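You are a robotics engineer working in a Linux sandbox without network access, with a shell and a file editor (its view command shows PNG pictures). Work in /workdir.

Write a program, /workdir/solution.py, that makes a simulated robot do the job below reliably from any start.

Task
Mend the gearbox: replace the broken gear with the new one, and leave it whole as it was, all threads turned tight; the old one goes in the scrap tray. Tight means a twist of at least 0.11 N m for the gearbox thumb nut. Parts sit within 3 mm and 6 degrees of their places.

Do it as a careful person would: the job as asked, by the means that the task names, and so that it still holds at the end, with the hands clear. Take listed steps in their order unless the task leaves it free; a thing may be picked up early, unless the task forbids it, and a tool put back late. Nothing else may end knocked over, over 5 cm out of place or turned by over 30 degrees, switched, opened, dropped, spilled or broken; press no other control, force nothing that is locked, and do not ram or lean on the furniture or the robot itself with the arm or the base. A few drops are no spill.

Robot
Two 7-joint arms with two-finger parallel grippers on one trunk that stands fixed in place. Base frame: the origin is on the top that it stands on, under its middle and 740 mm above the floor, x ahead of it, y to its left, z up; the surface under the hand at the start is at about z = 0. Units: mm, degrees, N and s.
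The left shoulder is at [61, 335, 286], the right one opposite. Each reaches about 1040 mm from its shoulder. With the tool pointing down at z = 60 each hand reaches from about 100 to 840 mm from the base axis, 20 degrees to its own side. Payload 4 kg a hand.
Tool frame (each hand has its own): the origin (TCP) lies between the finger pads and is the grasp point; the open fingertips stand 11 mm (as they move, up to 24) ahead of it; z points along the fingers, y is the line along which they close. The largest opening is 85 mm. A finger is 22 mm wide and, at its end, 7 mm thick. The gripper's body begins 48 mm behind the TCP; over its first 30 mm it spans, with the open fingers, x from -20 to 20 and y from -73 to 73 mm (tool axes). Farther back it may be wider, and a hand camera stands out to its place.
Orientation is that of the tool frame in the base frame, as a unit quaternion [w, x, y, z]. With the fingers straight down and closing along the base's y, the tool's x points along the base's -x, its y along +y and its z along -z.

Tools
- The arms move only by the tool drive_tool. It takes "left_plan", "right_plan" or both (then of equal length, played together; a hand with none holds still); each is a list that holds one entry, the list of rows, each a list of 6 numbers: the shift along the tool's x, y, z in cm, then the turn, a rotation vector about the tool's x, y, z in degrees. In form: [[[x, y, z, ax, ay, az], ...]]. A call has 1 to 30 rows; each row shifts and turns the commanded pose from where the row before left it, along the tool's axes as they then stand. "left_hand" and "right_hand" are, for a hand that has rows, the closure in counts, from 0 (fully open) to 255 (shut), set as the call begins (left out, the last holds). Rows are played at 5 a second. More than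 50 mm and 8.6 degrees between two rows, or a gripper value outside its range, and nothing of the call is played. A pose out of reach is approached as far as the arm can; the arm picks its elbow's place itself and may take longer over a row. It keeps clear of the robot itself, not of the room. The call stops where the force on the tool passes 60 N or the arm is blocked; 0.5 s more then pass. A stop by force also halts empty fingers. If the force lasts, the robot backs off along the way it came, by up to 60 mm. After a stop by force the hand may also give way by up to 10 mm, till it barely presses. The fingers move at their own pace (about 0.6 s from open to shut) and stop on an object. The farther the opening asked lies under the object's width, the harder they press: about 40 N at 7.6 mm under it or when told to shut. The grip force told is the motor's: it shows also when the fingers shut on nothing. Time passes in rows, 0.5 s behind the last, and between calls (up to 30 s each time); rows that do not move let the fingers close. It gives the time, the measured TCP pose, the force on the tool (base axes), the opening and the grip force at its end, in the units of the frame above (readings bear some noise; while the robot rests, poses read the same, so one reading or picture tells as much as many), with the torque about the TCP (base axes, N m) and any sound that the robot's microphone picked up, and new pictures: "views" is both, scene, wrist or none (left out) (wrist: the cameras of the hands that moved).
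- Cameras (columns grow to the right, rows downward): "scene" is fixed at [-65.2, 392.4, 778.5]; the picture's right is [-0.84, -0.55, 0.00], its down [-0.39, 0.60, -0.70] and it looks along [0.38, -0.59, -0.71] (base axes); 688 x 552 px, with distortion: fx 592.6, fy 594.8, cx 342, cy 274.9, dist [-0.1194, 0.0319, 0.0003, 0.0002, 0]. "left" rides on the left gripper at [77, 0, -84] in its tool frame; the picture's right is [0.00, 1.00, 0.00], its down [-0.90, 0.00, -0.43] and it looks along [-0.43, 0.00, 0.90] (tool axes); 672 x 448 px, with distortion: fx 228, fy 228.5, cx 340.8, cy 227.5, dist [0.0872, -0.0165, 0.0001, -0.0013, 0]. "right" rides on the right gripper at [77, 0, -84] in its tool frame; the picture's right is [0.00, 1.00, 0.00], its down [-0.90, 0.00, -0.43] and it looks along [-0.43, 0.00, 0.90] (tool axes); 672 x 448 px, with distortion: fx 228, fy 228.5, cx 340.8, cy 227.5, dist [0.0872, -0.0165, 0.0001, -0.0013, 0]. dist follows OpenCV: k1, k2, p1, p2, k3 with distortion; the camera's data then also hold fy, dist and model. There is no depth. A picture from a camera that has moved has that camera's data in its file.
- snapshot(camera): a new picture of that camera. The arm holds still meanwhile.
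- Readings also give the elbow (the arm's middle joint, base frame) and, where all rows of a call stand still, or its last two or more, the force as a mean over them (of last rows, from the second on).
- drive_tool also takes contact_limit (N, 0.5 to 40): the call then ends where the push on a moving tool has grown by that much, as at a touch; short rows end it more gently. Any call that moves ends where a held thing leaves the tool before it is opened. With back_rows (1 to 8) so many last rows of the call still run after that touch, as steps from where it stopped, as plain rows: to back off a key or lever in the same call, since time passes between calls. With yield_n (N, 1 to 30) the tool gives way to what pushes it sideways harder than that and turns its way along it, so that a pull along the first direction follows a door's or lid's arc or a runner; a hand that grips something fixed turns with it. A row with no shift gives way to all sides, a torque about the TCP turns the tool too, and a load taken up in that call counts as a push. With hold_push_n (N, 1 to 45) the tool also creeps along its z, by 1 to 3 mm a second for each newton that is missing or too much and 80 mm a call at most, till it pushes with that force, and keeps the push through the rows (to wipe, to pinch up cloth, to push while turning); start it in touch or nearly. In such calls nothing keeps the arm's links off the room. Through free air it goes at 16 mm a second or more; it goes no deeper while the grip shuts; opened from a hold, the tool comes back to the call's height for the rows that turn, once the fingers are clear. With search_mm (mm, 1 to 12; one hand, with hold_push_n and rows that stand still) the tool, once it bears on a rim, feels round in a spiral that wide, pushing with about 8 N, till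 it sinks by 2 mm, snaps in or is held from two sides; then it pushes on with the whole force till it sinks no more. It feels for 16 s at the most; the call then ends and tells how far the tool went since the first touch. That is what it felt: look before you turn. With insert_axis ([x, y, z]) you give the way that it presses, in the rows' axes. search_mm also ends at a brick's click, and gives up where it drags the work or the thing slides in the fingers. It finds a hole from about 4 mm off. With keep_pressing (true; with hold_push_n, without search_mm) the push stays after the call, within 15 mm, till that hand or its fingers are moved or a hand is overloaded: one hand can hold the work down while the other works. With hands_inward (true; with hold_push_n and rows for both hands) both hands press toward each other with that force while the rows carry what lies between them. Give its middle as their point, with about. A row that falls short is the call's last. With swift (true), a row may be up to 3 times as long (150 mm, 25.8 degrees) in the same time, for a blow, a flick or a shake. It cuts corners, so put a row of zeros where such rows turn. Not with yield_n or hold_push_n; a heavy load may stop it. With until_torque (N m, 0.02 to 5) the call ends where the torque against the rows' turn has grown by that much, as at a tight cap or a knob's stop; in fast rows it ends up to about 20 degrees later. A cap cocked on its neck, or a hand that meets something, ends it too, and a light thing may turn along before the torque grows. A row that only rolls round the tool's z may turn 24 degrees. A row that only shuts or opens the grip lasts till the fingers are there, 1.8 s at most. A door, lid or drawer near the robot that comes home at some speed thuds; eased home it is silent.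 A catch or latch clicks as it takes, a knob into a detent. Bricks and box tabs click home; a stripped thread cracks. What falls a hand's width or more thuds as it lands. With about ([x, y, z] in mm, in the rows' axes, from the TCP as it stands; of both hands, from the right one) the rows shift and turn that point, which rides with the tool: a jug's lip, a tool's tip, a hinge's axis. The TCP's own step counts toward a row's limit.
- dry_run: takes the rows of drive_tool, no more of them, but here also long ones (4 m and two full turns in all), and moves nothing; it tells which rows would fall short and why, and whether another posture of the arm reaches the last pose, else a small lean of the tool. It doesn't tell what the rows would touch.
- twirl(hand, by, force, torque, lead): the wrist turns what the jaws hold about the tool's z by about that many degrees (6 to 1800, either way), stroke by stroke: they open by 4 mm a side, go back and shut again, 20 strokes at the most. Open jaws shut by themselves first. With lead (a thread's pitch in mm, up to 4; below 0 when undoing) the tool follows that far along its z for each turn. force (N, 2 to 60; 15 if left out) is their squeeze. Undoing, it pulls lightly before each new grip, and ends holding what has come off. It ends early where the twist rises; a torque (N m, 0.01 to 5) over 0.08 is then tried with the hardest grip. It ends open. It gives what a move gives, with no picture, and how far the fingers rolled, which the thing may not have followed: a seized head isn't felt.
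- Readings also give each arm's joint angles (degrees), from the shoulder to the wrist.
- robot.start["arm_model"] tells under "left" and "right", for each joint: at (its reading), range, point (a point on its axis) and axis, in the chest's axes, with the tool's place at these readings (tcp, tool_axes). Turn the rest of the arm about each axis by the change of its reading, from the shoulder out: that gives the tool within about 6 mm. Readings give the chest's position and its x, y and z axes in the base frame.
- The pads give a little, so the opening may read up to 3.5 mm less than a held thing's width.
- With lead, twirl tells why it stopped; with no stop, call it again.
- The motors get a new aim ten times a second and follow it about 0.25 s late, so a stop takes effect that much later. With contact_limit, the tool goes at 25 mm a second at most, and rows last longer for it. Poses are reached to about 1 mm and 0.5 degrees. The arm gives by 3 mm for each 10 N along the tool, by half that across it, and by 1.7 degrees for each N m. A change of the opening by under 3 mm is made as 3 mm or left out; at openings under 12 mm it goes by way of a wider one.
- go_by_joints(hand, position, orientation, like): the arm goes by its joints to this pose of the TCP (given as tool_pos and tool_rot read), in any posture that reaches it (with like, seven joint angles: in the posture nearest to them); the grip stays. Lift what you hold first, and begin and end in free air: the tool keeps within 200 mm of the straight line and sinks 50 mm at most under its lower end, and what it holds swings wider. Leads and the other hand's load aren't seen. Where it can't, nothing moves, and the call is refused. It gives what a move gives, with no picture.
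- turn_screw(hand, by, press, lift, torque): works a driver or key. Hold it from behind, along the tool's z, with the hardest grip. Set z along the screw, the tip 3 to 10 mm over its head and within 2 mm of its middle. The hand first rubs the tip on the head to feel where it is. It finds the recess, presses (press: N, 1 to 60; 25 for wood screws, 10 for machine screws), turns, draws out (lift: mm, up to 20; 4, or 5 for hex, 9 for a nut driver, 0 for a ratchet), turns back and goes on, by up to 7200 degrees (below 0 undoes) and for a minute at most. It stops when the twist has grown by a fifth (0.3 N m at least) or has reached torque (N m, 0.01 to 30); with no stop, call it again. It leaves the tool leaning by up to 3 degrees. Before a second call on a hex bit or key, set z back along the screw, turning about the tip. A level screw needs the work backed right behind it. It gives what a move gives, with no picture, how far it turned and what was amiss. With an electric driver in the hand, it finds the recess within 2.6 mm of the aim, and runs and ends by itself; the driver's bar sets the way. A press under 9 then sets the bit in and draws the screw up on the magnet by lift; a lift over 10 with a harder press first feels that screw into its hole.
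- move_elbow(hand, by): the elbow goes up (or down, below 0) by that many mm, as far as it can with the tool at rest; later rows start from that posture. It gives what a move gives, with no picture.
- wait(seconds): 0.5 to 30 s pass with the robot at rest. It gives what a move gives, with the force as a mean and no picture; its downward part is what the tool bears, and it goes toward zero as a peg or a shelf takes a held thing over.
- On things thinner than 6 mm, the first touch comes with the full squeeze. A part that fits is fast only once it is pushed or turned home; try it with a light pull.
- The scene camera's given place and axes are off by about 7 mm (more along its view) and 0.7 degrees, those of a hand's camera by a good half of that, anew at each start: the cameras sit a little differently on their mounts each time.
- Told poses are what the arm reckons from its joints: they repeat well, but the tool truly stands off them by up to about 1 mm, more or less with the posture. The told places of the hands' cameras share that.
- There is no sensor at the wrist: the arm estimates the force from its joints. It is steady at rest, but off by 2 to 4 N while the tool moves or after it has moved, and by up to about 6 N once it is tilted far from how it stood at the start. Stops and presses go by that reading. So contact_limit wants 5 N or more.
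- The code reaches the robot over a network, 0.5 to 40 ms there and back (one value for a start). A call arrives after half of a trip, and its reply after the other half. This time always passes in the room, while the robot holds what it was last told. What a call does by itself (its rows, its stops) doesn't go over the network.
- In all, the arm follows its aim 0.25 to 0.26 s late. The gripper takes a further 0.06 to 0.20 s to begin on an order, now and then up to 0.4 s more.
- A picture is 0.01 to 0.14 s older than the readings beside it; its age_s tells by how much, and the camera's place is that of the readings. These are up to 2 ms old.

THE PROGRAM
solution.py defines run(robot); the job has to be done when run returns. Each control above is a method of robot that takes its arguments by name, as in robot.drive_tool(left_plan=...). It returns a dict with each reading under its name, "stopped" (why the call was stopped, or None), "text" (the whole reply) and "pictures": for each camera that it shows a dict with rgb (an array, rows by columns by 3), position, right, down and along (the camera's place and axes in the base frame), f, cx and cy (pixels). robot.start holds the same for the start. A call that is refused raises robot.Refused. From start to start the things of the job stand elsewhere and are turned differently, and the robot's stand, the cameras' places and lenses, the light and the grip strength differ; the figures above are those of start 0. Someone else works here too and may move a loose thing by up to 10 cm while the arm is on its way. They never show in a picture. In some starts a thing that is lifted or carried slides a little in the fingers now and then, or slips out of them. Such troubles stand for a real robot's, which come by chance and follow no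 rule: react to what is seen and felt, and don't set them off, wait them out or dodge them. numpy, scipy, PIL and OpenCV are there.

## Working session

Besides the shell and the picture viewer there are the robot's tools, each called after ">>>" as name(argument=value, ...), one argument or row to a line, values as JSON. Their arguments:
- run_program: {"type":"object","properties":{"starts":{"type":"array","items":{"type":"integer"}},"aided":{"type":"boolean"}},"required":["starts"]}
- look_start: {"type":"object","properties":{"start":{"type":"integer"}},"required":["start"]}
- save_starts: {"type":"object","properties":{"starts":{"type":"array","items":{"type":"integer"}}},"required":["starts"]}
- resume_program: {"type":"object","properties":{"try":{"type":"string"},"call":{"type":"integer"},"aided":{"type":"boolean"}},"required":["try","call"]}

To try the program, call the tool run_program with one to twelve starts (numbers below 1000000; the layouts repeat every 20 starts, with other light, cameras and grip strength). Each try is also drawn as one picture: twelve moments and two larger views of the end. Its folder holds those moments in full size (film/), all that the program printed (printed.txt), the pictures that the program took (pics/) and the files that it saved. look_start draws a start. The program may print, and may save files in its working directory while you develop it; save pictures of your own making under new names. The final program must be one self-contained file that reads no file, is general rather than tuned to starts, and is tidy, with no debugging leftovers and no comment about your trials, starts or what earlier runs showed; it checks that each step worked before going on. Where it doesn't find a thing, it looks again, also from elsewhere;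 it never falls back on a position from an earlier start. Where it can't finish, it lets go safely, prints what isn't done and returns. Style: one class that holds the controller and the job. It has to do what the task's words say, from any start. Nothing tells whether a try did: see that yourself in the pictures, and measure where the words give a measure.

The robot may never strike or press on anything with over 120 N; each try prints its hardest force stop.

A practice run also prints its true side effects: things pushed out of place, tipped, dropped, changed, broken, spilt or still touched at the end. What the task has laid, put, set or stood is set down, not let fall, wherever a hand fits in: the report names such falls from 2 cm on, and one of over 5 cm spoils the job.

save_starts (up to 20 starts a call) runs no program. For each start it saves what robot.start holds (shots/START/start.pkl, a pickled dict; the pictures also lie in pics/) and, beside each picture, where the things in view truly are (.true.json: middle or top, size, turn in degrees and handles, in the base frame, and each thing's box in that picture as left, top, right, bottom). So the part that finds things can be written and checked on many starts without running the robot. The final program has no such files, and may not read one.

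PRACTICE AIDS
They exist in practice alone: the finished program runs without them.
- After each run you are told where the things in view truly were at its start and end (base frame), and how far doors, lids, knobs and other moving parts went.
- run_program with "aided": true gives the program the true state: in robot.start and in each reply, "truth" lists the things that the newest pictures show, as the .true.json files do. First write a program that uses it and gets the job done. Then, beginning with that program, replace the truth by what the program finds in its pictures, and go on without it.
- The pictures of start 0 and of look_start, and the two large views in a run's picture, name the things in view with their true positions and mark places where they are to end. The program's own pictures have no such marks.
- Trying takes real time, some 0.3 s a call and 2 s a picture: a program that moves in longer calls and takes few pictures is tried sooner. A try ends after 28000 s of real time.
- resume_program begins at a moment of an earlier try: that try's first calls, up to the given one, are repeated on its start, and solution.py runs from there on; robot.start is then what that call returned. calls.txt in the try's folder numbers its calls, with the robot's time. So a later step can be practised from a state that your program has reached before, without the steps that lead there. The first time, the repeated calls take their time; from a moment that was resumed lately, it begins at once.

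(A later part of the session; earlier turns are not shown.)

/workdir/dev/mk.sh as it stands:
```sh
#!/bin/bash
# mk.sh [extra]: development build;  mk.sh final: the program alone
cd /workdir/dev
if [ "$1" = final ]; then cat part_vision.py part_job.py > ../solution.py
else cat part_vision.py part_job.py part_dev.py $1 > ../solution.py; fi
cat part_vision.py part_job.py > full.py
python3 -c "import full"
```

>>> resume_program(
  try="040_start9",
  call=155,
  aided=true,
)

```text
start 9: the program ran to its end; ended at 551 s after 149 calls; force stops 0; side effects: none; picture: runs/041_start9/film.png
truly, at the start (base frame, mm): steel pinion middle [338.0, 38.0, 49.0], turned -90.0 degrees; new gear middle [296.0, 256.0, 18.0], turned -8.0 degrees; yellow gear middle [338.0, -38.0, 40.0], turned -90.0 degrees; green top plate middle [338.0, 0.0, 55.0], turned -90.0 degrees; gearbox thumb nut middle [338.0, 89.0, 66.0], turned -90.0 degrees; gearbox thumb nut middle [338.0, -89.0, 66.0], turned -90.0 degrees; red handwheel middle [338.0, 38.0, 74.0], turned -90.0 degrees; broken gear middle [338.0, 0.0, 40.0], turned -90.0 degrees; leaflet middle [530.0, 9.0, 133.0], turned -86.0 degrees; brass pole middle [428.0, 299.0, 47.0], turned -90.0 degrees; brass pole middle [428.0, 337.0, 47.0], turned -90.0 degrees; brass pole middle [428.0, 375.0, 47.0], turned -90.0 degrees; white horse middle [358.0, 344.0, 22.0], turned -97.0 degrees; pole block middle [428.0, 375.0, 7.0], turned -90.0 degrees; brass pole middle [428.0, 413.0, 47.0], turned -90.0 degrees; white horse middle [303.0, 340.0, 22.0], turned -87.0 degrees
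truly, at the end (base frame, mm): new gear middle [296.0, 256.0, 18.0], turned -8.0 degrees; green top plate middle [338.0, 0.0, 55.0], turned -90.0 degrees; gearbox thumb nut middle [350.0, 194.0, 6.0], turned 36.0 degrees; red handwheel middle [335.0, -229.0, 11.0], turned -106.0 degrees; brass pole middle [428.0, 451.0, 47.0], turned -90.0 degrees; brass pole middle [428.0, 413.0, 47.0], turned -90.0 degrees; leaflet middle [577.0, 590.0, 133.0], turned -90.0 degrees; brass pole middle [428.0, 375.0, 47.0], turned -90.0 degrees; brass pole middle [428.0, 337.0, 47.0], turned -90.0 degrees; white horse middle [353.0, 444.0, 22.0], turned -86.0 degrees; brass pole middle [428.0, 299.0, 47.0], turned -90.0 degrees; pole block middle [428.0, 375.0, 7.0], turned -90.0 degrees; white horse middle [358.0, 344.0, 22.0], turned -97.0 degrees; white horse middle [298.0, 440.0, 22.0], turned -81.0 degrees; white horse middle [303.0, 340.0, 22.0], turned -87.0 degrees; roundabout base middle [318.0, 590.0, 96.0], turned -90.0 degrees
[306] near nut: something is in the fingers' way
[345] near nut: something is in the fingers' way
[388] near nut: something is in the fingers' way
[436] near nut: something is in the fingers' way
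[476] near nut: it has to be set down and taken anew
[543] done [350.7 195.4   6. ]
```

```bash
cd /workdir; dev/mk.sh final; awk 'length>100{print FILENAME":"FNR": "length": "$0}' solution.py; grep -n "truth\|pickle\|open(\|imwrite\|_dev\|TODO" solution.py; diff dev/solution_037.py solution.py; cp solution.py dev/solution_042.py; wc -l solution.py
```

```text
24a25
> DEPTH = 230  # how far behind the gearbox the hands may go
473c474,475
<                 found.append((0.9 * score * (pose[0][2] > resting(part, pose[1]) - 3), pose))
---
>                 score *= 0.9 if abs(pose[1][2, 2]) > 0.5 else 1  # lying quite flat is likelier
>                 found.append((score * (pose[0][2] > resting(part, pose[1]) - 3), pose))
790a793,794
>         if self.boxes:
>             place = np.minimum(place, self.boxes[self.hand][0] + [DEPTH, np.inf, np.inf])
861c865
<         found = [(part.sure, None)]
---
>         found = [(part.sure * (0.8 if doubtful else 1), None)]
990c994
<             rots += [pointing(toward + 180), pointing(toward)]
---
>             rots += [pointing(way + half_turn) for way in ways for half_turn in (180, 0)]
994a999,1000
>         if len(self.failures) > 3 and 55 < tilt < 170:
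>             along += (9, -9)  # with the pads' edges, where it lies against something
1172,1173c1178
<         """Poses on the table with room round a part, best first: in both hands' reach, near its
<         seat and not far behind that, where the room is not known."""
---
>         """Poses on the table with room round a part, near its seat and in reach; best first."""
1177,1179c1182,1184
<         merit = (np.minimum(room, 45) + 0.1 * np.minimum(aloof, 120)
<                  - 0.06 * apart(TABLE, seat) - 0.5 * np.maximum(0, TABLE[..., 0] - seat[0] - 190)
<                  - 1000 * ~(self.reaches("left", TABLE) & self.reaches("right", TABLE)))
---
>         handy = self.reaches("left", TABLE) & self.reaches("right", TABLE)
>         merit = (np.minimum(room, 45) + 0.1 * np.minimum(aloof, 120) - 0.06 * apart(TABLE, seat)
>                  - 0.5 * np.maximum(0, TABLE[..., 0] - seat[0] - DEPTH + 40) - 1000 * ~handy)
1338c1343,1344
<         """Try a step till it works; what a failed try leaves in the hand is set down first."""
---
>         """Try a step till it works, now and then changing hands. What a failed try leaves in the
>         hand is set down first."""
1340c1346,1348
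<         for tries in range(14):
---
>         for tries in range(24):
>             if tries % 4 == 3:
>                 self.hands.reverse()
1391 solution.py
```

>>> run_program(
  starts=[202,203,204,209,211,213,214,215,200,206,212,217],
  aided=false,
)

```text
start 202: the program ran to its end; ended at 933 s after 573 calls; force stops 0; side effects: none; picture: runs/042_start202/film.png
truly, at the start (base frame, mm): new gear middle [208.0, 186.0, 18.0], turned -170.0 degrees; yellow gear middle [388.0, -88.0, 40.0], turned -90.0 degrees; green top plate middle [388.0, -50.0, 55.0], turned -90.0 degrees; gearbox thumb nut middle [388.0, 39.0, 66.0], turned -90.0 degrees; gearbox thumb nut middle [388.0, -139.0, 66.0], turned -90.0 degrees; red handwheel middle [388.0, -12.0, 74.0], turned -90.0 degrees; broken gear middle [388.0, -50.0, 40.0], turned -90.0 degrees; scrap tray top [207.0, -34.0, 4.0], turned 66.0 degrees; leaflet middle [600.0, -41.0, 133.0], turned -86.0 degrees; brass pole middle [478.0, 249.0, 47.0], turned -90.0 degrees; brass pole middle [478.0, 287.0, 47.0], turned -90.0 degrees; white horse middle [408.0, 294.0, 22.0], turned -97.0 degrees; brass pole middle [478.0, 325.0, 47.0], turned -90.0 degrees; white horse middle [353.0, 289.0, 22.0], turned -87.0 degrees; brass pole middle [478.0, 363.0, 47.0], turned -90.0 degrees; pole block middle [478.0, 325.0, 7.0], turned -90.0 degrees
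truly, at the end (base frame, mm): new gear middle [388.0, -50.0, 40.0], turned -170.0 degrees; yellow gear middle [388.0, -89.0, 40.0], turned 30.0 degrees; green top plate middle [388.0, -50.0, 55.0], turned -90.0 degrees; gearbox thumb nut middle [388.0, 39.0, 66.0], turned -68.0 degrees; gearbox thumb nut middle [388.0, -139.0, 66.0], turned -95.0 degrees; red handwheel middle [388.0, -12.0, 74.0], turned -90.0 degrees; broken gear middle [206.0, -34.0, 22.0], turned -90.0 degrees; scrap tray top [207.0, -34.0, 4.0], turned 66.0 degrees; brass pole middle [478.0, 401.0, 47.0], turned -90.0 degrees; leaflet middle [627.0, 540.0, 133.0], turned -90.0 degrees; brass pole middle [478.0, 363.0, 47.0], turned -90.0 degrees; white horse middle [403.0, 394.0, 22.0], turned -86.0 degrees; brass pole middle [478.0, 325.0, 47.0], turned -90.0 degrees; white horse middle [348.0, 389.0, 22.0], turned -81.0 degrees; brass pole middle [478.0, 287.0, 47.0], turned -90.0 degrees; roundabout base middle [368.0, 540.0, 96.0], turned -90.0 degrees
yellow gear: it is no longer where it was
yellow gear: it has to be set down and taken anew
far nut: tight at 0.27 N m
near nut: tight at 0.24 N m
The gearbox is mended and the broken gear is in the scrap tray.

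start 203: the program ran to its end; ended at 1142 s after 665 calls; force stops 0; side effects: none; picture: runs/042_start203/film.png
truly, at the start (base frame, mm): steel pinion middle [288.0, 38.0, 49.0], turned -90.0 degrees; new gear middle [112.0, 13.0, 18.0], turned 110.0 degrees; yellow gear middle [288.0, -38.0, 40.0], turned -90.0 degrees; green top plate middle [288.0, 0.0, 55.0], turned -90.0 degrees; gearbox thumb nut middle [288.0, 89.0, 66.0], turned -90.0 degrees; gearbox thumb nut middle [288.0, -89.0, 66.0], turned -90.0 degrees; red handwheel middle [288.0, 38.0, 74.0], turned -90.0 degrees; broken gear middle [288.0, 0.0, 40.0], turned -90.0 degrees; scrap tray top [190.0, -240.0, 4.0], turned 16.0 degrees; leaflet middle [518.0, -71.0, 133.0], turned -86.0 degrees; brass pole middle [378.0, 299.0, 47.0], turned -90.0 degrees; brass pole middle [378.0, 337.0, 47.0], turned -90.0 degrees; white horse middle [308.0, 345.0, 22.0], turned -97.0 degrees; brass pole middle [378.0, 375.0, 47.0], turned -90.0 degrees; white horse middle [253.0, 340.0, 22.0], turned -87.0 degrees
truly, at the end (base frame, mm): steel pinion middle [288.0, 38.0, 49.0], turned -90.0 degrees; new gear middle [288.0, 0.0, 40.0], turned 110.0 degrees; yellow gear middle [288.0, -38.0, 40.0], turned -90.0 degrees; green top plate middle [288.0, 0.0, 55.0], turned -90.0 degrees; gearbox thumb nut middle [288.0, 89.0, 66.0], turned -69.0 degrees; gearbox thumb nut middle [288.0, -89.0, 66.0], turned -126.0 degrees; red handwheel middle [288.0, 38.0, 74.0], turned -52.0 degrees; broken gear middle [190.0, -241.0, 22.0], turned -91.0 degrees; scrap tray top [190.0, -240.0, 4.0], turned 16.0 degrees
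handwheel: it slipped out of the fingers
handwheel: it has to be set down and taken anew
handwheel: it has to be set down and taken anew
handwheel: it has to be set down and taken anew
far nut: tight at 0.20 N m
near nut: tight at 0.22 N m
The gearbox is mended and the broken gear is in the scrap tray.

start 204: the program ran to its end; ended at 902 s after 523 calls; force stops 0; side effects: none; picture: runs/042_start204/film.png
truly, at the start (base frame, mm): new gear middle [280.0, 198.0, 18.0], turned 179.0 degrees; yellow gear middle [388.0, -88.0, 40.0], turned -90.0 degrees; green top plate middle [388.0, -50.0, 55.0], turned -90.0 degrees; gearbox thumb nut middle [388.0, 39.0, 66.0], turned -90.0 degrees; gearbox thumb nut middle [388.0, -139.0, 66.0], turned -90.0 degrees; red handwheel middle [388.0, -12.0, 74.0], turned -90.0 degrees; broken gear middle [388.0, -50.0, 40.0], turned -90.0 degrees; scrap tray top [187.0, -115.0, 4.0], turned -98.0 degrees; leaflet middle [583.0, -64.0, 133.0], turned -78.0 degrees; brass pole middle [478.0, 249.0, 47.0], turned -90.0 degrees; white horse middle [353.0, 290.0, 22.0], turned -87.0 degrees; white horse middle [408.0, 295.0, 22.0], turned -97.0 degrees; brass pole middle [478.0, 287.0, 47.0], turned -90.0 degrees; white horse middle [295.0, 315.0, 22.0], turned -95.0 degrees; brass pole middle [478.0, 325.0, 47.0], turned -90.0 degrees; pole block middle [478.0, 325.0, 7.0], turned -90.0 degrees
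truly, at the end (base frame, mm): new gear middle [388.0, -50.0, 40.0], turned 178.0 degrees; yellow gear middle [388.0, -88.0, 40.0], turned -90.0 degrees; green top plate middle [388.0, -50.0, 55.0], turned -90.0 degrees; gearbox thumb nut middle [388.0, 39.0, 66.0], turned -102.0 degrees; gearbox thumb nut middle [388.0, -139.0, 66.0], turned -81.0 degrees; red handwheel middle [388.0, -12.0, 74.0], turned -90.0 degrees; broken gear middle [187.0, -114.0, 22.0], turned 0.0 degrees; scrap tray top [187.0, -115.0, 4.0], turned -98.0 degrees; brass pole middle [478.0, 401.0, 47.0], turned -90.0 degrees; leaflet middle [627.0, 540.0, 133.0], turned -90.0 degrees; brass pole middle [478.0, 363.0, 47.0], turned -90.0 degrees; white horse middle [403.0, 395.0, 22.0], turned -86.0 degrees; brass pole middle [478.0, 325.0, 47.0], turned -90.0 degrees; white horse middle [348.0, 390.0, 22.0], turned -81.0 degrees; brass pole middle [478.0, 287.0, 47.0], turned -90.0 degrees; roundabout base middle [368.0, 540.0, 96.0], turned -90.0 degrees
new gear: the fingers did not close on it as they should
far nut: tight at 0.20 N m
near nut: tight at 0.22 N m
The gearbox is mended and the broken gear is in the scrap tray.

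start 209: the program ran to its end; ended at 912 s after 536 calls; force stops 0; side effects: none; picture: runs/042_start209/film.png
truly, at the start (base frame, mm): steel pinion middle [338.0, 38.0, 49.0], turned -90.0 degrees; new gear middle [296.0, 256.0, 18.0], turned -8.0 degrees; yellow gear middle [338.0, -38.0, 40.0], turned -90.0 degrees; green top plate middle [338.0, 0.0, 55.0], turned -90.0 degrees; gearbox thumb nut middle [338.0, 89.0, 66.0], turned -90.0 degrees; gearbox thumb nut middle [338.0, -89.0, 66.0], turned -90.0 degrees; red handwheel middle [338.0, 38.0, 74.0], turned -90.0 degrees; broken gear middle [338.0, 0.0, 40.0], turned -90.0 degrees; scrap tray top [224.0, -186.0, 4.0], turned -41.0 degrees; leaflet middle [530.0, 9.0, 133.0], turned -86.0 degrees; brass pole middle [428.0, 299.0, 47.0], turned -90.0 degrees; brass pole middle [428.0, 337.0, 47.0], turned -90.0 degrees; white horse middle [358.0, 344.0, 22.0], turned -97.0 degrees; brass pole middle [428.0, 375.0, 47.0], turned -90.0 degrees; white horse middle [303.0, 340.0, 22.0], turned -87.0 degrees; pole block middle [428.0, 375.0, 7.0], turned -90.0 degrees
truly, at the end (base frame, mm): steel pinion middle [338.0, 38.0, 49.0], turned -89.0 degrees; new gear middle [338.0, 0.0, 40.0], turned -7.0 degrees; yellow gear middle [338.0, -38.0, 40.0], turned -90.0 degrees; green top plate middle [338.0, 0.0, 55.0], turned -90.0 degrees; gearbox thumb nut middle [338.0, 89.0, 66.0], turned -103.0 degrees; gearbox thumb nut middle [338.0, -89.0, 66.0], turned -111.0 degrees; red handwheel middle [338.0, 38.0, 74.0], turned -90.0 degrees; broken gear middle [224.0, -186.0, 22.0], turned -90.0 degrees; scrap tray top [224.0, -186.0, 4.0], turned -41.0 degrees; brass pole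 middle [428.0, 451.0, 47.0], turned -90.0 degrees; brass pole middle [428.0, 413.0, 47.0], turned -90.0 degrees; leaflet middle [577.0, 590.0, 133.0], turned -90.0 degrees; brass pole middle [428.0, 375.0, 47.0], turned -90.0 degrees; brass pole middle [428.0, 337.0, 47.0], turned -90.0 degrees; white horse middle [353.0, 444.0, 22.0], turned -86.0 degrees; brass pole middle [428.0, 299.0, 47.0], turned -90.0 degrees
new gear: it is no longer where it was
far nut: tight at 0.19 N m
near nut: tight at 0.24 N m
The gearbox is mended and the broken gear is in the scrap tray.

start 211: the program ran to its end; ended at 894 s after 516 calls; force stops 0; side effects: none; picture: runs/042_start211/film.png
truly, at the start (base frame, mm): steel pinion middle [288.0, 38.0, 49.0], turned -90.0 degrees; new gear middle [170.0, -26.0, 18.0], turned -112.0 degrees; yellow gear middle [288.0, -38.0, 40.0], turned -90.0 degrees; green top plate middle [288.0, 0.0, 55.0], turned -90.0 degrees; gearbox thumb nut middle [288.0, 89.0, 66.0], turned -90.0 degrees; gearbox thumb nut middle [288.0, -89.0, 66.0], turned -90.0 degrees; red handwheel middle [288.0, 38.0, 74.0], turned -90.0 degrees; broken gear middle [288.0, 0.0, 40.0], turned -90.0 degrees; scrap tray top [217.0, -211.0, 4.0], turned -105.0 degrees; leaflet middle [459.0, -119.0, 133.0], turned -94.0 degrees; brass pole middle [378.0, 299.0, 47.0], turned -90.0 degrees; brass pole middle [378.0, 337.0, 47.0], turned -90.0 degrees; brass pole middle [378.0, 375.0, 47.0], turned -90.0 degrees; white horse middle [308.0, 345.0, 22.0], turned -97.0 degrees; pole block middle [378.0, 375.0, 7.0], turned -90.0 degrees; brass pole middle [378.0, 413.0, 47.0], turned -90.0 degrees
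truly, at the end (base frame, mm): steel pinion middle [288.0, 38.0, 49.0], turned -89.0 degrees; new gear middle [288.0, 0.0, 40.0], turned -112.0 degrees; yellow gear middle [288.0, -38.0, 40.0], turned -90.0 degrees; green top plate middle [288.0, 0.0, 55.0], turned -90.0 degrees; gearbox thumb nut middle [288.0, 89.0, 66.0], turned -71.0 degrees; gearbox thumb nut middle [288.0, -89.0, 66.0], turned 14.0 degrees; red handwheel middle [288.0, 38.0, 74.0], turned -90.0 degrees; broken gear middle [216.0, -211.0, 22.0], turned -90.0 degrees; scrap tray top [217.0, -211.0, 4.0], turned -105.0 degrees; brass pole middle [378.0, 337.0, 47.0], turned -90.0 degrees; brass pole middle [378.0, 299.0, 47.0], turned -90.0 degrees; pole block middle [378.0, 375.0, 7.0], turned -90.0 degrees; white horse middle [308.0, 345.0, 22.0], turned -97.0 degrees; white horse middle [253.0, 340.0, 22.0], turned -87.0 degrees; leaflet middle [459.0, -119.0, 133.0], turned -94.0 degrees
far nut: tight at 0.23 N m
near nut: tight at 0.20 N m
The gearbox is mended and the broken gear is in the scrap tray.

start 213: the program ran to its end; ended at 853 s after 502 calls; force stops 0; side effects: none; picture: runs/042_start213/film.png
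truly, at the start (base frame, mm): steel pinion middle [338.0, 38.0, 49.0], turned -90.0 degrees; new gear middle [235.0, 100.0, 18.0], turned -13.0 degrees; yellow gear middle [338.0, -38.0, 40.0], turned -90.0 degrees; green top plate middle [338.0, 0.0, 55.0], turned -90.0 degrees; gearbox thumb nut middle [338.0, 89.0, 66.0], turned -90.0 degrees; gearbox thumb nut middle [338.0, -89.0, 66.0], turned -90.0 degrees; red handwheel middle [338.0, 38.0, 74.0], turned -90.0 degrees; broken gear middle [338.0, 0.0, 40.0], turned -90.0 degrees; leaflet middle [521.0, 42.0, 133.0], turned -97.0 degrees; brass pole middle [428.0, 299.0, 47.0], turned -90.0 degrees; brass pole middle [428.0, 337.0, 47.0], turned -90.0 degrees; brass pole middle [428.0, 375.0, 47.0], turned -90.0 degrees; white horse middle [358.0, 344.0, 22.0], turned -97.0 degrees; white horse middle [303.0, 340.0, 22.0], turned -87.0 degrees; brass pole middle [428.0, 413.0, 47.0], turned -90.0 degrees; pole block middle [428.0, 375.0, 7.0], turned -90.0 degrees
truly, at the end (base frame, mm): new gear middle [338.0, 0.0, 40.0], turned -13.0 degrees; yellow gear middle [338.0, -38.0, 40.0], turned -90.0 degrees; green top plate middle [339.0, -1.0, 55.0], turned -90.0 degrees; gearbox thumb nut middle [338.0, 89.0, 66.0], turned -67.0 degrees; gearbox thumb nut middle [338.0, -89.0, 66.0], turned -58.0 degrees; red handwheel middle [338.0, 38.0, 74.0], turned -90.0 degrees; broken gear middle [124.0, -156.0, 22.0], turned -90.0 degrees; scrap tray top [124.0, -157.0, 4.0], turned -104.0 degrees; brass pole middle [428.0, 451.0, 47.0], turned -90.0 degrees; brass pole middle [428.0, 413.0, 47.0], turned -90.0 degrees; leaflet middle [577.0, 590.0, 133.0], turned -90.0 degrees; brass pole middle [428.0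, 375.0, 47.0], turned -90.0 degrees; brass pole middle [428.0, 337.0, 47.0], turned -90.0 degrees; white horse middle [353.0, 444.0, 22.0], turned -86.0 degrees; brass pole middle [428.0, 299.0, 47.0], turned -90.0 degrees; pole block middle [428.0, 375.0, 7.0], turned -90.0 degrees
far nut: tight at 0.20 N m
near nut: tight at 0.21 N m
The gearbox is mended and the broken gear is in the scrap tray.

start 214: the program ran to its end; ended at 862 s after 510 calls; force stops 0; side effects: none; picture: runs/042_start214/film.png
truly, at the start (base frame, mm): steel pinion middle [388.0, -62.0, 49.0], turned -90.0 degrees; new gear middle [233.0, 44.0, 18.0], turned -32.0 degrees; yellow gear middle [388.0, -138.0, 40.0], turned -90.0 degrees; green top plate middle [388.0, -100.0, 55.0], turned -90.0 degrees; gearbox thumb nut middle [388.0, -11.0, 66.0], turned -90.0 degrees; gearbox thumb nut middle [388.0, -189.0, 66.0], turned -90.0 degrees; red handwheel middle [388.0, -62.0, 74.0], turned -90.0 degrees; broken gear middle [388.0, -100.0, 40.0], turned -90.0 degrees; scrap tray top [232.0, -186.0, 4.0], turned -55.0 degrees; leaflet middle [602.0, -101.0, 133.0], turned -83.0 degrees; brass pole middle [478.0, 199.0, 47.0], turned -90.0 degrees; scrap tray middle [232.0, -186.0, 12.0], turned -55.0 degrees; brass pole middle [478.0, 237.0, 47.0], turned -90.0 degrees; white horse middle [408.0, 244.0, 22.0], turned -97.0 degrees; brass pole middle [478.0, 275.0, 47.0], turned -90.0 degrees; white horse middle [353.0, 239.0, 22.0], turned -87.0 degrees
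truly, at the end (base frame, mm): steel pinion middle [388.0, -62.0, 49.0], turned -90.0 degrees; new gear middle [388.0, -100.0, 40.0], turned -32.0 degrees; yellow gear middle [388.0, -138.0, 40.0], turned -87.0 degrees; green top plate middle [388.0, -100.0, 55.0], turned -90.0 degrees; gearbox thumb nut middle [388.0, -11.0, 66.0], turned -77.0 degrees; gearbox thumb nut middle [388.0, -189.0, 66.0], turned -67.0 degrees; red handwheel middle [388.0, -62.0, 74.0], turned -90.0 degrees; broken gear middle [230.0, -187.0, 22.0], turned -91.0 degrees; scrap tray top [232.0, -186.0, 4.0], turned -55.0 degrees; brass pole middle [478.0, 237.0, 47.0], turned -90.0 degrees; pole block middle [478.0, 275.0, 7.0], turned -90.0 degrees; white horse middle [408.0, 244.0, 22.0], turned -97.0 degrees; brass pole middle [478.0, 199.0, 47.0], turned -90.0 degrees; white horse middle [353.0, 239.0, 22.0], turned -87.0 degrees; white horse middle [295.0, 265.0, 22.0], turned -95.0 degrees
far nut: tight at 0.24 N m
near nut: tight at 0.20 N m
The gearbox is mended and the broken gear is in the scrap tray.

start 215: the program ran to its end; ended at 864 s after 503 calls; force stops 0; side effects: none; picture: runs/042_start215/film.png
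truly, at the start (base frame, mm): steel pinion middle [388.0, -62.0, 49.0], turned -90.0 degrees; new gear middle [280.0, -174.0, 18.0], turned 67.0 degrees; yellow gear middle [388.0, -138.0, 40.0], turned -90.0 degrees; green top plate middle [388.0, -100.0, 55.0], turned -90.0 degrees; gearbox thumb nut middle [388.0, -11.0, 66.0], turned -90.0 degrees; gearbox thumb nut middle [388.0, -189.0, 66.0], turned -90.0 degrees; red handwheel middle [388.0, -62.0, 74.0], turned -90.0 degrees; broken gear middle [388.0, -100.0, 40.0], turned -90.0 degrees; scrap tray top [275.0, -315.0, 4.0], turned -71.0 degrees; leaflet middle [586.0, -136.0, 133.0], turned -83.0 degrees; brass pole middle [478.0, 199.0, 47.0], turned -90.0 degrees; brass pole middle [478.0, 237.0, 47.0], turned -90.0 degrees; scrap tray middle [275.0, -315.0, 12.0], turned -71.0 degrees; brass pole middle [478.0, 275.0, 47.0], turned -90.0 degrees; white horse middle [408.0, 244.0, 22.0], turned -97.0 degrees; pole block middle [478.0, 275.0, 7.0], turned -90.0 degrees
truly, at the end (base frame, mm): steel pinion middle [388.0, -62.0, 49.0], turned -89.0 degrees; new gear middle [388.0, -100.0, 40.0], turned 67.0 degrees; yellow gear middle [388.0, -138.0, 40.0], turned -90.0 degrees; green top plate middle [388.0, -100.0, 55.0], turned -90.0 degrees; gearbox thumb nut middle [388.0, -11.0, 66.0], turned -96.0 degrees; gearbox thumb nut middle [388.0, -189.0, 66.0], turned -53.0 degrees; red handwheel middle [388.0, -62.0, 74.0], turned -89.0 degrees; broken gear middle [275.0, -316.0, 22.0], turned -90.0 degrees; scrap tray top [275.0, -315.0, 4.0], turned -71.0 degrees; leaflet middle [627.0, 490.0, 133.0], turned -90.0 degrees; brass pole middle [478.0, 313.0, 47.0], turned -90.0 degrees; brass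 pole middle [478.0, 275.0, 47.0], turned -90.0 degrees; brass pole middle [478.0, 237.0, 47.0], turned -90.0 degrees; pole block middle [478.0, 275.0, 7.0], turned -90.0 degrees; white horse middle [408.0, 244.0, 22.0], turned -97.0 degrees; white horse middle [353.0, 239.0, 22.0], turned -87.0 degrees
far nut: tight at 0.19 N m
near nut: tight at 0.15 N m
The gearbox is mended and the broken gear is in the scrap tray.

start 200: the program ran to its end; ended at 853 s after 504 calls; force stops 0; side effects: none; picture: runs/042_start200/film.png
truly, at the start (base frame, mm): steel pinion middle [338.0, 38.0, 49.0], turned -90.0 degrees; new gear middle [412.0, 187.0, 18.0], turned -40.0 degrees; yellow gear middle [338.0, -38.0, 40.0], turned -90.0 degrees; green top plate middle [338.0, 0.0, 55.0], turned -90.0 degrees; gearbox thumb nut middle [338.0, 89.0, 66.0], turned -90.0 degrees; gearbox thumb nut middle [338.0, -89.0, 66.0], turned -90.0 degrees; red handwheel middle [338.0, 38.0, 74.0], turned -90.0 degrees; broken gear middle [338.0, 0.0, 40.0], turned -90.0 degrees; leaflet middle [575.0, -15.0, 133.0], turned -91.0 degrees; brass pole middle [428.0, 299.0, 47.0], turned -90.0 degrees; brass pole middle [428.0, 337.0, 47.0], turned -90.0 degrees; brass pole middle [428.0, 375.0, 47.0], turned -90.0 degrees; white horse middle [358.0, 344.0, 22.0], turned -97.0 degrees; pole block middle [428.0, 375.0, 7.0], turned -90.0 degrees; brass pole middle [428.0, 413.0, 47.0], turned -90.0 degrees; white horse middle [303.0, 340.0, 22.0], turned -87.0 degrees
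truly, at the end (base frame, mm): steel pinion middle [338.0, 38.0, 49.0], turned -90.0 degrees; new gear middle [338.0, 0.0, 40.0], turned -37.0 degrees; yellow gear middle [338.0, -38.0, 40.0], turned -90.0 degrees; green top plate middle [338.0, 0.0, 55.0], turned -90.0 degrees; gearbox thumb nut middle [338.0, 89.0, 66.0], turned -83.0 degrees; gearbox thumb nut middle [338.0, -89.0, 66.0], turned -52.0 degrees; red handwheel middle [338.0, 38.0, 74.0], turned -85.0 degrees; broken gear middle [233.0, -262.0, 22.0], turned -90.0 degrees; scrap tray top [233.0, -262.0, 4.0], turned -57.0 degrees; brass pole middle [428.0, 451.0, 47.0], turned -90.0 degrees; brass pole middle [428.0, 413.0, 47.0], turned -90.0 degrees; leaflet middle [577.0, 590.0, 133.0], turned -90.0 degrees; brass pole middle [428.0, 375.0, 47.0], turned -90.0 degrees; brass pole middle [428.0, 337.0, 47.0], turned -90.0 degrees; white horse middle [353.0, 444.0, 22.0], turned -86.0 degrees; brass pole middle [428.0, 299.0, 47.0], turned -90.0 degrees
far nut: tight at 0.22 N m
near nut: tight at 0.23 N m
The gearbox is mended and the broken gear is in the scrap tray.

start 206: the program ran to its end; ended at 861 s after 500 calls; force stops 0; side effects: none; picture: runs/042_start206/film.png
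truly, at the start (base frame, mm): new gear middle [131.0, 141.0, 18.0], turned 118.0 degrees; yellow gear middle [388.0, -38.0, 40.0], turned -90.0 degrees; green top plate middle [388.0, 0.0, 55.0], turned -90.0 degrees; gearbox thumb nut middle [388.0, 89.0, 66.0], turned -90.0 degrees; gearbox thumb nut middle [388.0, -89.0, 66.0], turned -90.0 degrees; red handwheel middle [388.0, 38.0, 74.0], turned -90.0 degrees; broken gear middle [388.0, 0.0, 40.0], turned -90.0 degrees; scrap tray top [279.0, -171.0, 4.0], turned -109.0 degrees; leaflet middle [602.0, -51.0, 133.0], turned -100.0 degrees; brass pole middle [478.0, 299.0, 47.0], turned -90.0 degrees; scrap tray middle [279.0, -171.0, 12.0], turned -109.0 degrees; brass pole middle [478.0, 337.0, 47.0], turned -90.0 degrees; white horse middle [408.0, 344.0, 22.0], turned -97.0 degrees; white horse middle [353.0, 339.0, 22.0], turned -87.0 degrees; brass pole middle [478.0, 375.0, 47.0], turned -90.0 degrees; white horse middle [295.0, 365.0, 22.0], turned -95.0 degrees
truly, at the end (base frame, mm): new gear middle [388.0, 0.0, 40.0], turned 118.0 degrees; yellow gear middle [388.0, -38.0, 40.0], turned -90.0 degrees; green top plate middle [388.0, 0.0, 55.0], turned -90.0 degrees; gearbox thumb nut middle [388.0, 89.0, 66.0], turned -64.0 degrees; gearbox thumb nut middle [388.0, -89.0, 66.0], turned -50.0 degrees; red handwheel middle [388.0, 38.0, 74.0], turned -89.0 degrees; broken gear middle [279.0, -170.0, 22.0], turned -90.0 degrees; scrap tray top [279.0, -171.0, 4.0], turned -109.0 degrees; brass pole middle [478.0, 451.0, 47.0], turned -90.0 degrees; brass pole middle [478.0, 413.0, 47.0], turned -90.0 degrees; brass pole middle [478.0, 375.0, 47.0], turned -90.0 degrees; white horse middle [403.0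, 444.0, 22.0], turned -86.0 degrees; brass pole middle [478.0, 337.0, 47.0], turned -90.0 degrees; leaflet middle [627.0, 590.0, 133.0], turned -90.0 degrees; white horse middle [348.0, 439.0, 22.0], turned -81.0 degrees; white horse middle [408.0, 344.0, 22.0], turned -97.0 degrees
far nut: tight at 0.19 N m
near nut: tight at 0.24 N m
The gearbox is mended and the broken gear is in the scrap tray.

start 212: the program ran to its end; ended at 928 s after 530 calls; force stops 0; side effects: none; picture: runs/042_start212/film.png
truly, at the start (base frame, mm): steel pinion middle [288.0, 38.0, 49.0], turned -90.0 degrees; new gear middle [207.0, 180.0, 18.0], turned 103.0 degrees; yellow gear middle [288.0, -38.0, 40.0], turned -90.0 degrees; green top plate middle [288.0, 0.0, 55.0], turned -90.0 degrees; gearbox thumb nut middle [288.0, 89.0, 66.0], turned -90.0 degrees; gearbox thumb nut middle [288.0, -89.0, 66.0], turned -90.0 degrees; red handwheel middle [288.0, 38.0, 74.0], turned -90.0 degrees; broken gear middle [288.0, 0.0, 40.0], turned -90.0 degrees; brass pole middle [378.0, 299.0, 47.0], turned -90.0 degrees; leaflet middle [466.0, -23.0, 133.0], turned -101.0 degrees; brass pole middle [378.0, 337.0, 47.0], turned -90.0 degrees; brass pole middle [378.0, 375.0, 47.0], turned -90.0 degrees; brass pole middle [378.0, 413.0, 47.0], turned -90.0 degrees; pole block middle [378.0, 375.0, 7.0], turned -90.0 degrees; white horse middle [308.0, 345.0, 22.0], turned -97.0 degrees; brass pole middle [378.0, 451.0, 47.0], turned -90.0 degrees
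truly, at the end (base frame, mm): steel pinion middle [288.0, 38.0, 49.0], turned -90.0 degrees; new gear middle [288.0, 0.0, 40.0], turned 103.0 degrees; yellow gear middle [288.0, -38.0, 40.0], turned -89.0 degrees; green top plate middle [288.0, 0.0, 55.0], turned -90.0 degrees; gearbox thumb nut middle [288.0, 89.0, 66.0], turned -70.0 degrees; gearbox thumb nut middle [288.0, -89.0, 66.0], turned 16.0 degrees; red handwheel middle [288.0, 38.0, 74.0], turned -90.0 degrees; broken gear middle [184.0, -239.0, 22.0], turned -30.0 degrees; scrap tray top [186.0, -238.0, 4.0], turned -85.0 degrees; leaflet middle [527.0, 590.0, 133.0], turned -90.0 degrees; brass pole middle [378.0, 451.0, 47.0], turned -90.0 degrees; brass pole middle [378.0, 413.0, 47.0], turned -90.0 degrees; brass pole middle [378.0, 375.0, 47.0], turned -90.0 degrees; brass pole middle [378.0, 337.0, 47.0], turned -90.0 degrees; brass pole middle [378.0, 299.0, 47.0], turned -90.0 degrees; pole block middle [378.0, 375.0, 7.0], turned -90.0 degrees
far nut: tight at 0.24 N m
near nut: tight at 0.22 N m
The gearbox is mended and the broken gear is in the scrap tray.

start 217: the program ran to its end; ended at 874 s after 506 calls; force stops 0; side effects: none; picture: runs/042_start217/film.png
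truly, at the start (base frame, mm): steel pinion middle [288.0, 38.0, 49.0], turned -90.0 degrees; new gear middle [262.0, 185.0, 18.0], turned 35.0 degrees; yellow gear middle [288.0, -38.0, 40.0], turned -90.0 degrees; green top plate middle [288.0, 0.0, 55.0], turned -90.0 degrees; gearbox thumb nut middle [288.0, 89.0, 66.0], turned -90.0 degrees; gearbox thumb nut middle [288.0, -89.0, 66.0], turned -90.0 degrees; red handwheel middle [288.0, 38.0, 74.0], turned -90.0 degrees; broken gear middle [288.0, 0.0, 40.0], turned -90.0 degrees; scrap tray top [160.0, -204.0, 4.0], turned -100.0 degrees; leaflet middle [455.0, -107.0, 133.0], turned -96.0 degrees; brass pole middle [378.0, 299.0, 47.0], turned -90.0 degrees; brass pole middle [378.0, 337.0, 47.0], turned -90.0 degrees; brass pole middle [378.0, 375.0, 47.0], turned -90.0 degrees; white horse middle [308.0, 345.0, 22.0], turned -97.0 degrees; pole block middle [378.0, 375.0, 7.0], turned -90.0 degrees; scrap tray middle [160.0, -204.0, 12.0], turned -100.0 degrees
truly, at the end (base frame, mm): steel pinion middle [288.0, 38.0, 49.0], turned -82.0 degrees; new gear middle [288.0, 0.0, 40.0], turned 35.0 degrees; yellow gear middle [288.0, -38.0, 40.0], turned -91.0 degrees; green top plate middle [289.0, 0.0, 55.0], turned -90.0 degrees; gearbox thumb nut middle [288.0, 89.0, 66.0], turned -122.0 degrees; gearbox thumb nut middle [288.0, -89.0, 66.0], turned -128.0 degrees; red handwheel middle [288.0, 38.0, 74.0], turned -91.0 degrees; broken gear middle [161.0, -203.0, 22.0], turned -90.0 degrees; scrap tray top [160.0, -204.0, 4.0], turned -100.0 degrees; leaflet middle [527.0, 590.0, 133.0], turned -90.0 degrees; brass pole middle [378.0, 413.0, 47.0], turned -90.0 degrees; brass pole middle [378.0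, 375.0, 47.0], turned -90.0 degrees; brass pole middle [378.0, 337.0, 47.0], turned -90.0 degrees; brass pole middle [378.0, 299.0, 47.0], turned -90.0 degrees; pole block middle [378.0, 375.0, 7.0], turned -90.0 degrees; white horse middle [308.0, 345.0, 22.0], turned -97.0 degrees
far nut: tight at 0.21 N m
near nut: tight at 0.24 N m
The gearbox is mended and the broken gear is in the scrap tray.
```

```bash
cd /workdir; cmp solution.py runs/042_start203/solution.py && echo "solution.py is the validated build"; grep -c "^class " solution.py; grep -h "tight at" runs/042_*/printed.txt | awk '{print $5}' | sort | sed -n '1p;$p'; grep -v "tight at\|is mended" runs/042_*/printed.txt
```

```text
solution.py is the validated build
1
0.15
0.27
runs/042_start202/printed.txt:yellow gear: it is no longer where it was
runs/042_start202/printed.txt:yellow gear: it has to be set down and taken anew
runs/042_start203/printed.txt:handwheel: it slipped out of the fingers
runs/042_start203/printed.txt:handwheel: it has to be set down and taken anew
runs/042_start203/printed.txt:handwheel: it has to be set down and taken anew
runs/042_start203/printed.txt:handwheel: it has to be set down and taken anew
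runs/042_start204/printed.txt:new gear: the fingers did not close on it as they should
runs/042_start209/printed.txt:new gear: it is no longer where it was
```

View /workdir/runs/042_start203/film.png

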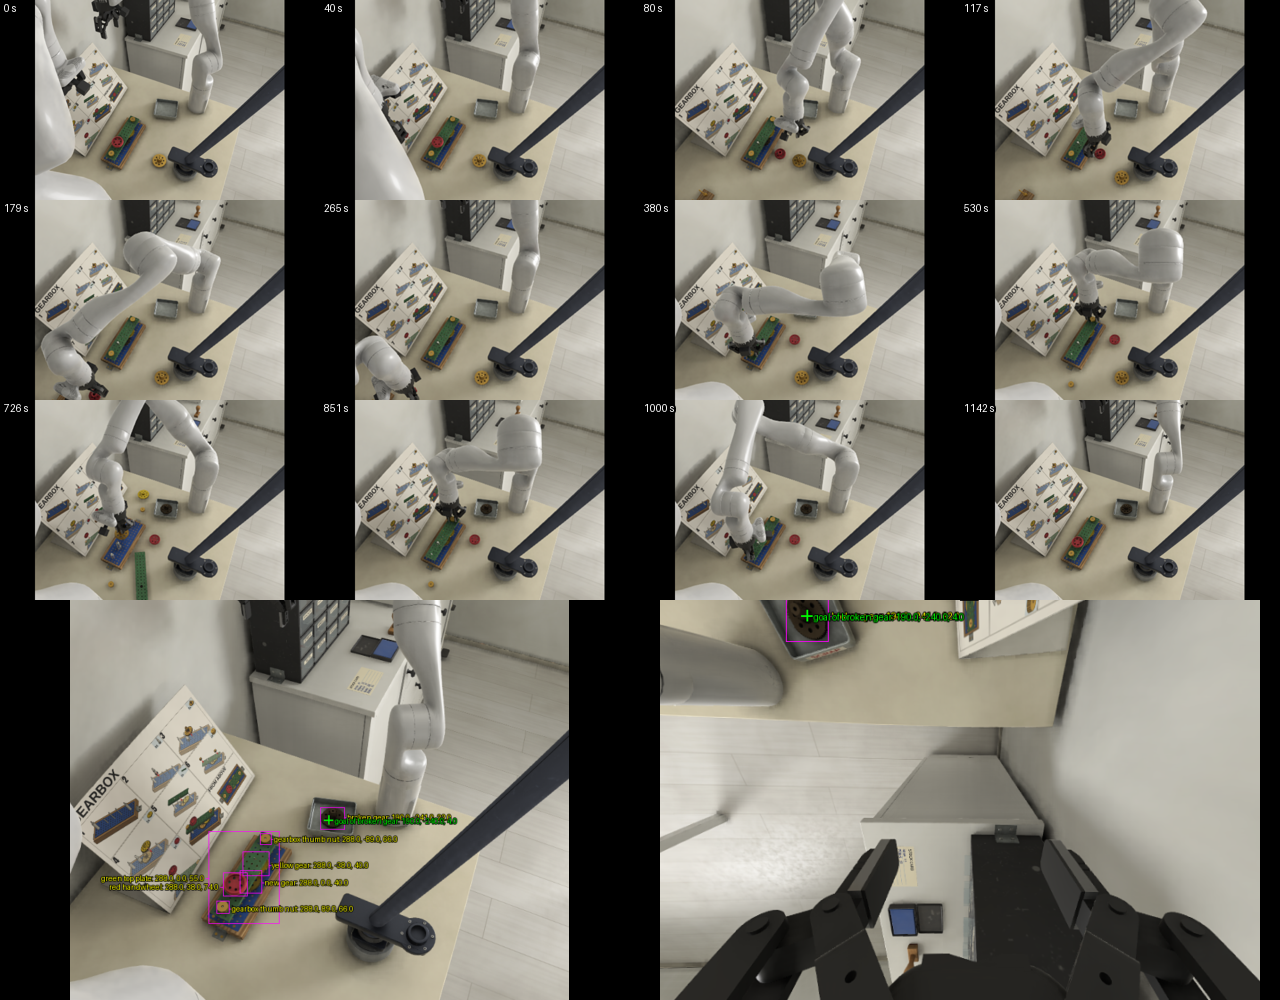

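View /workdir/runs/042_start215/film.png

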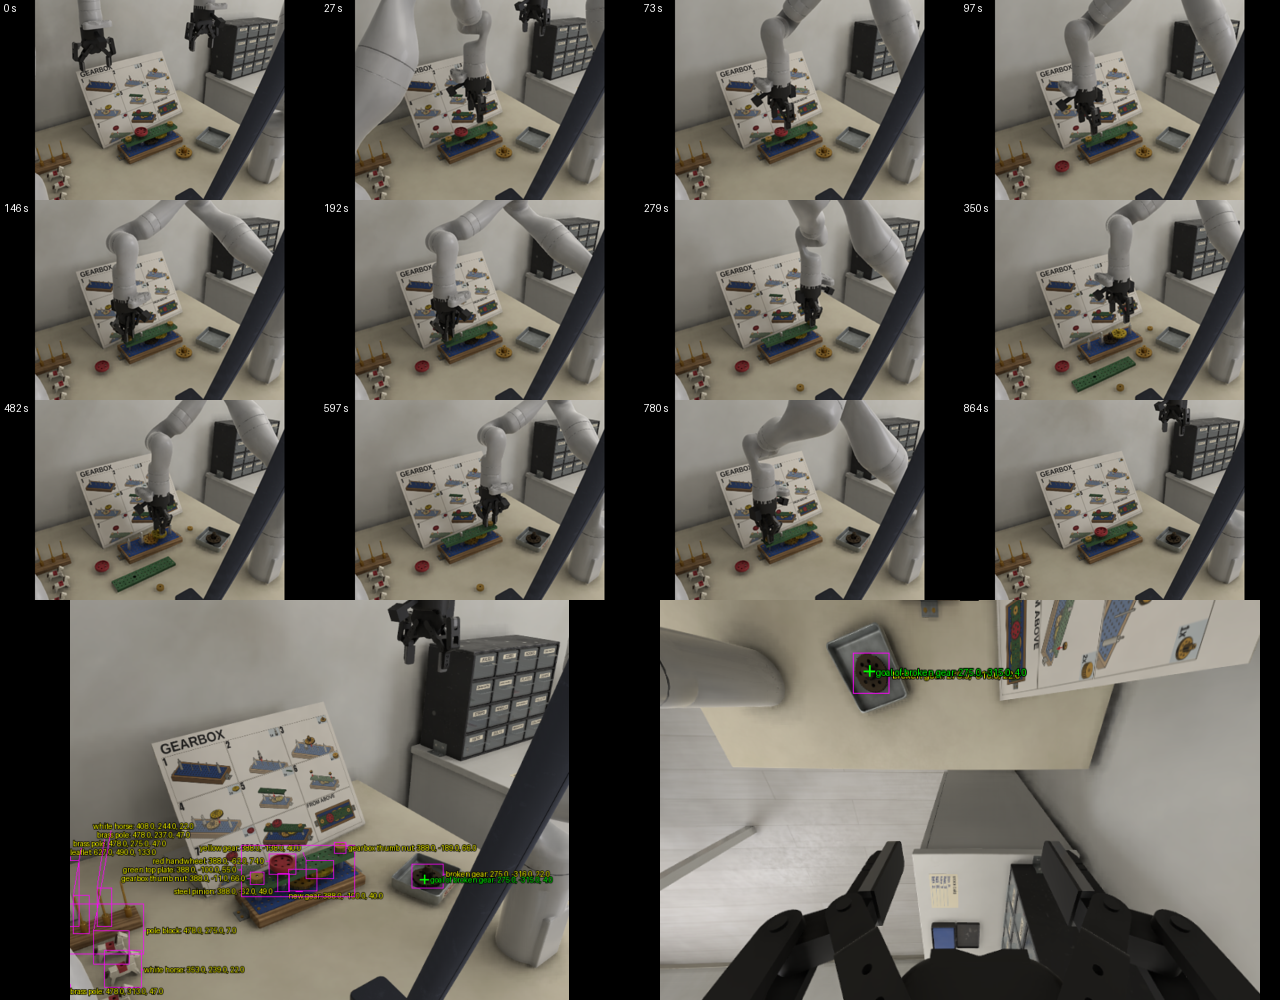

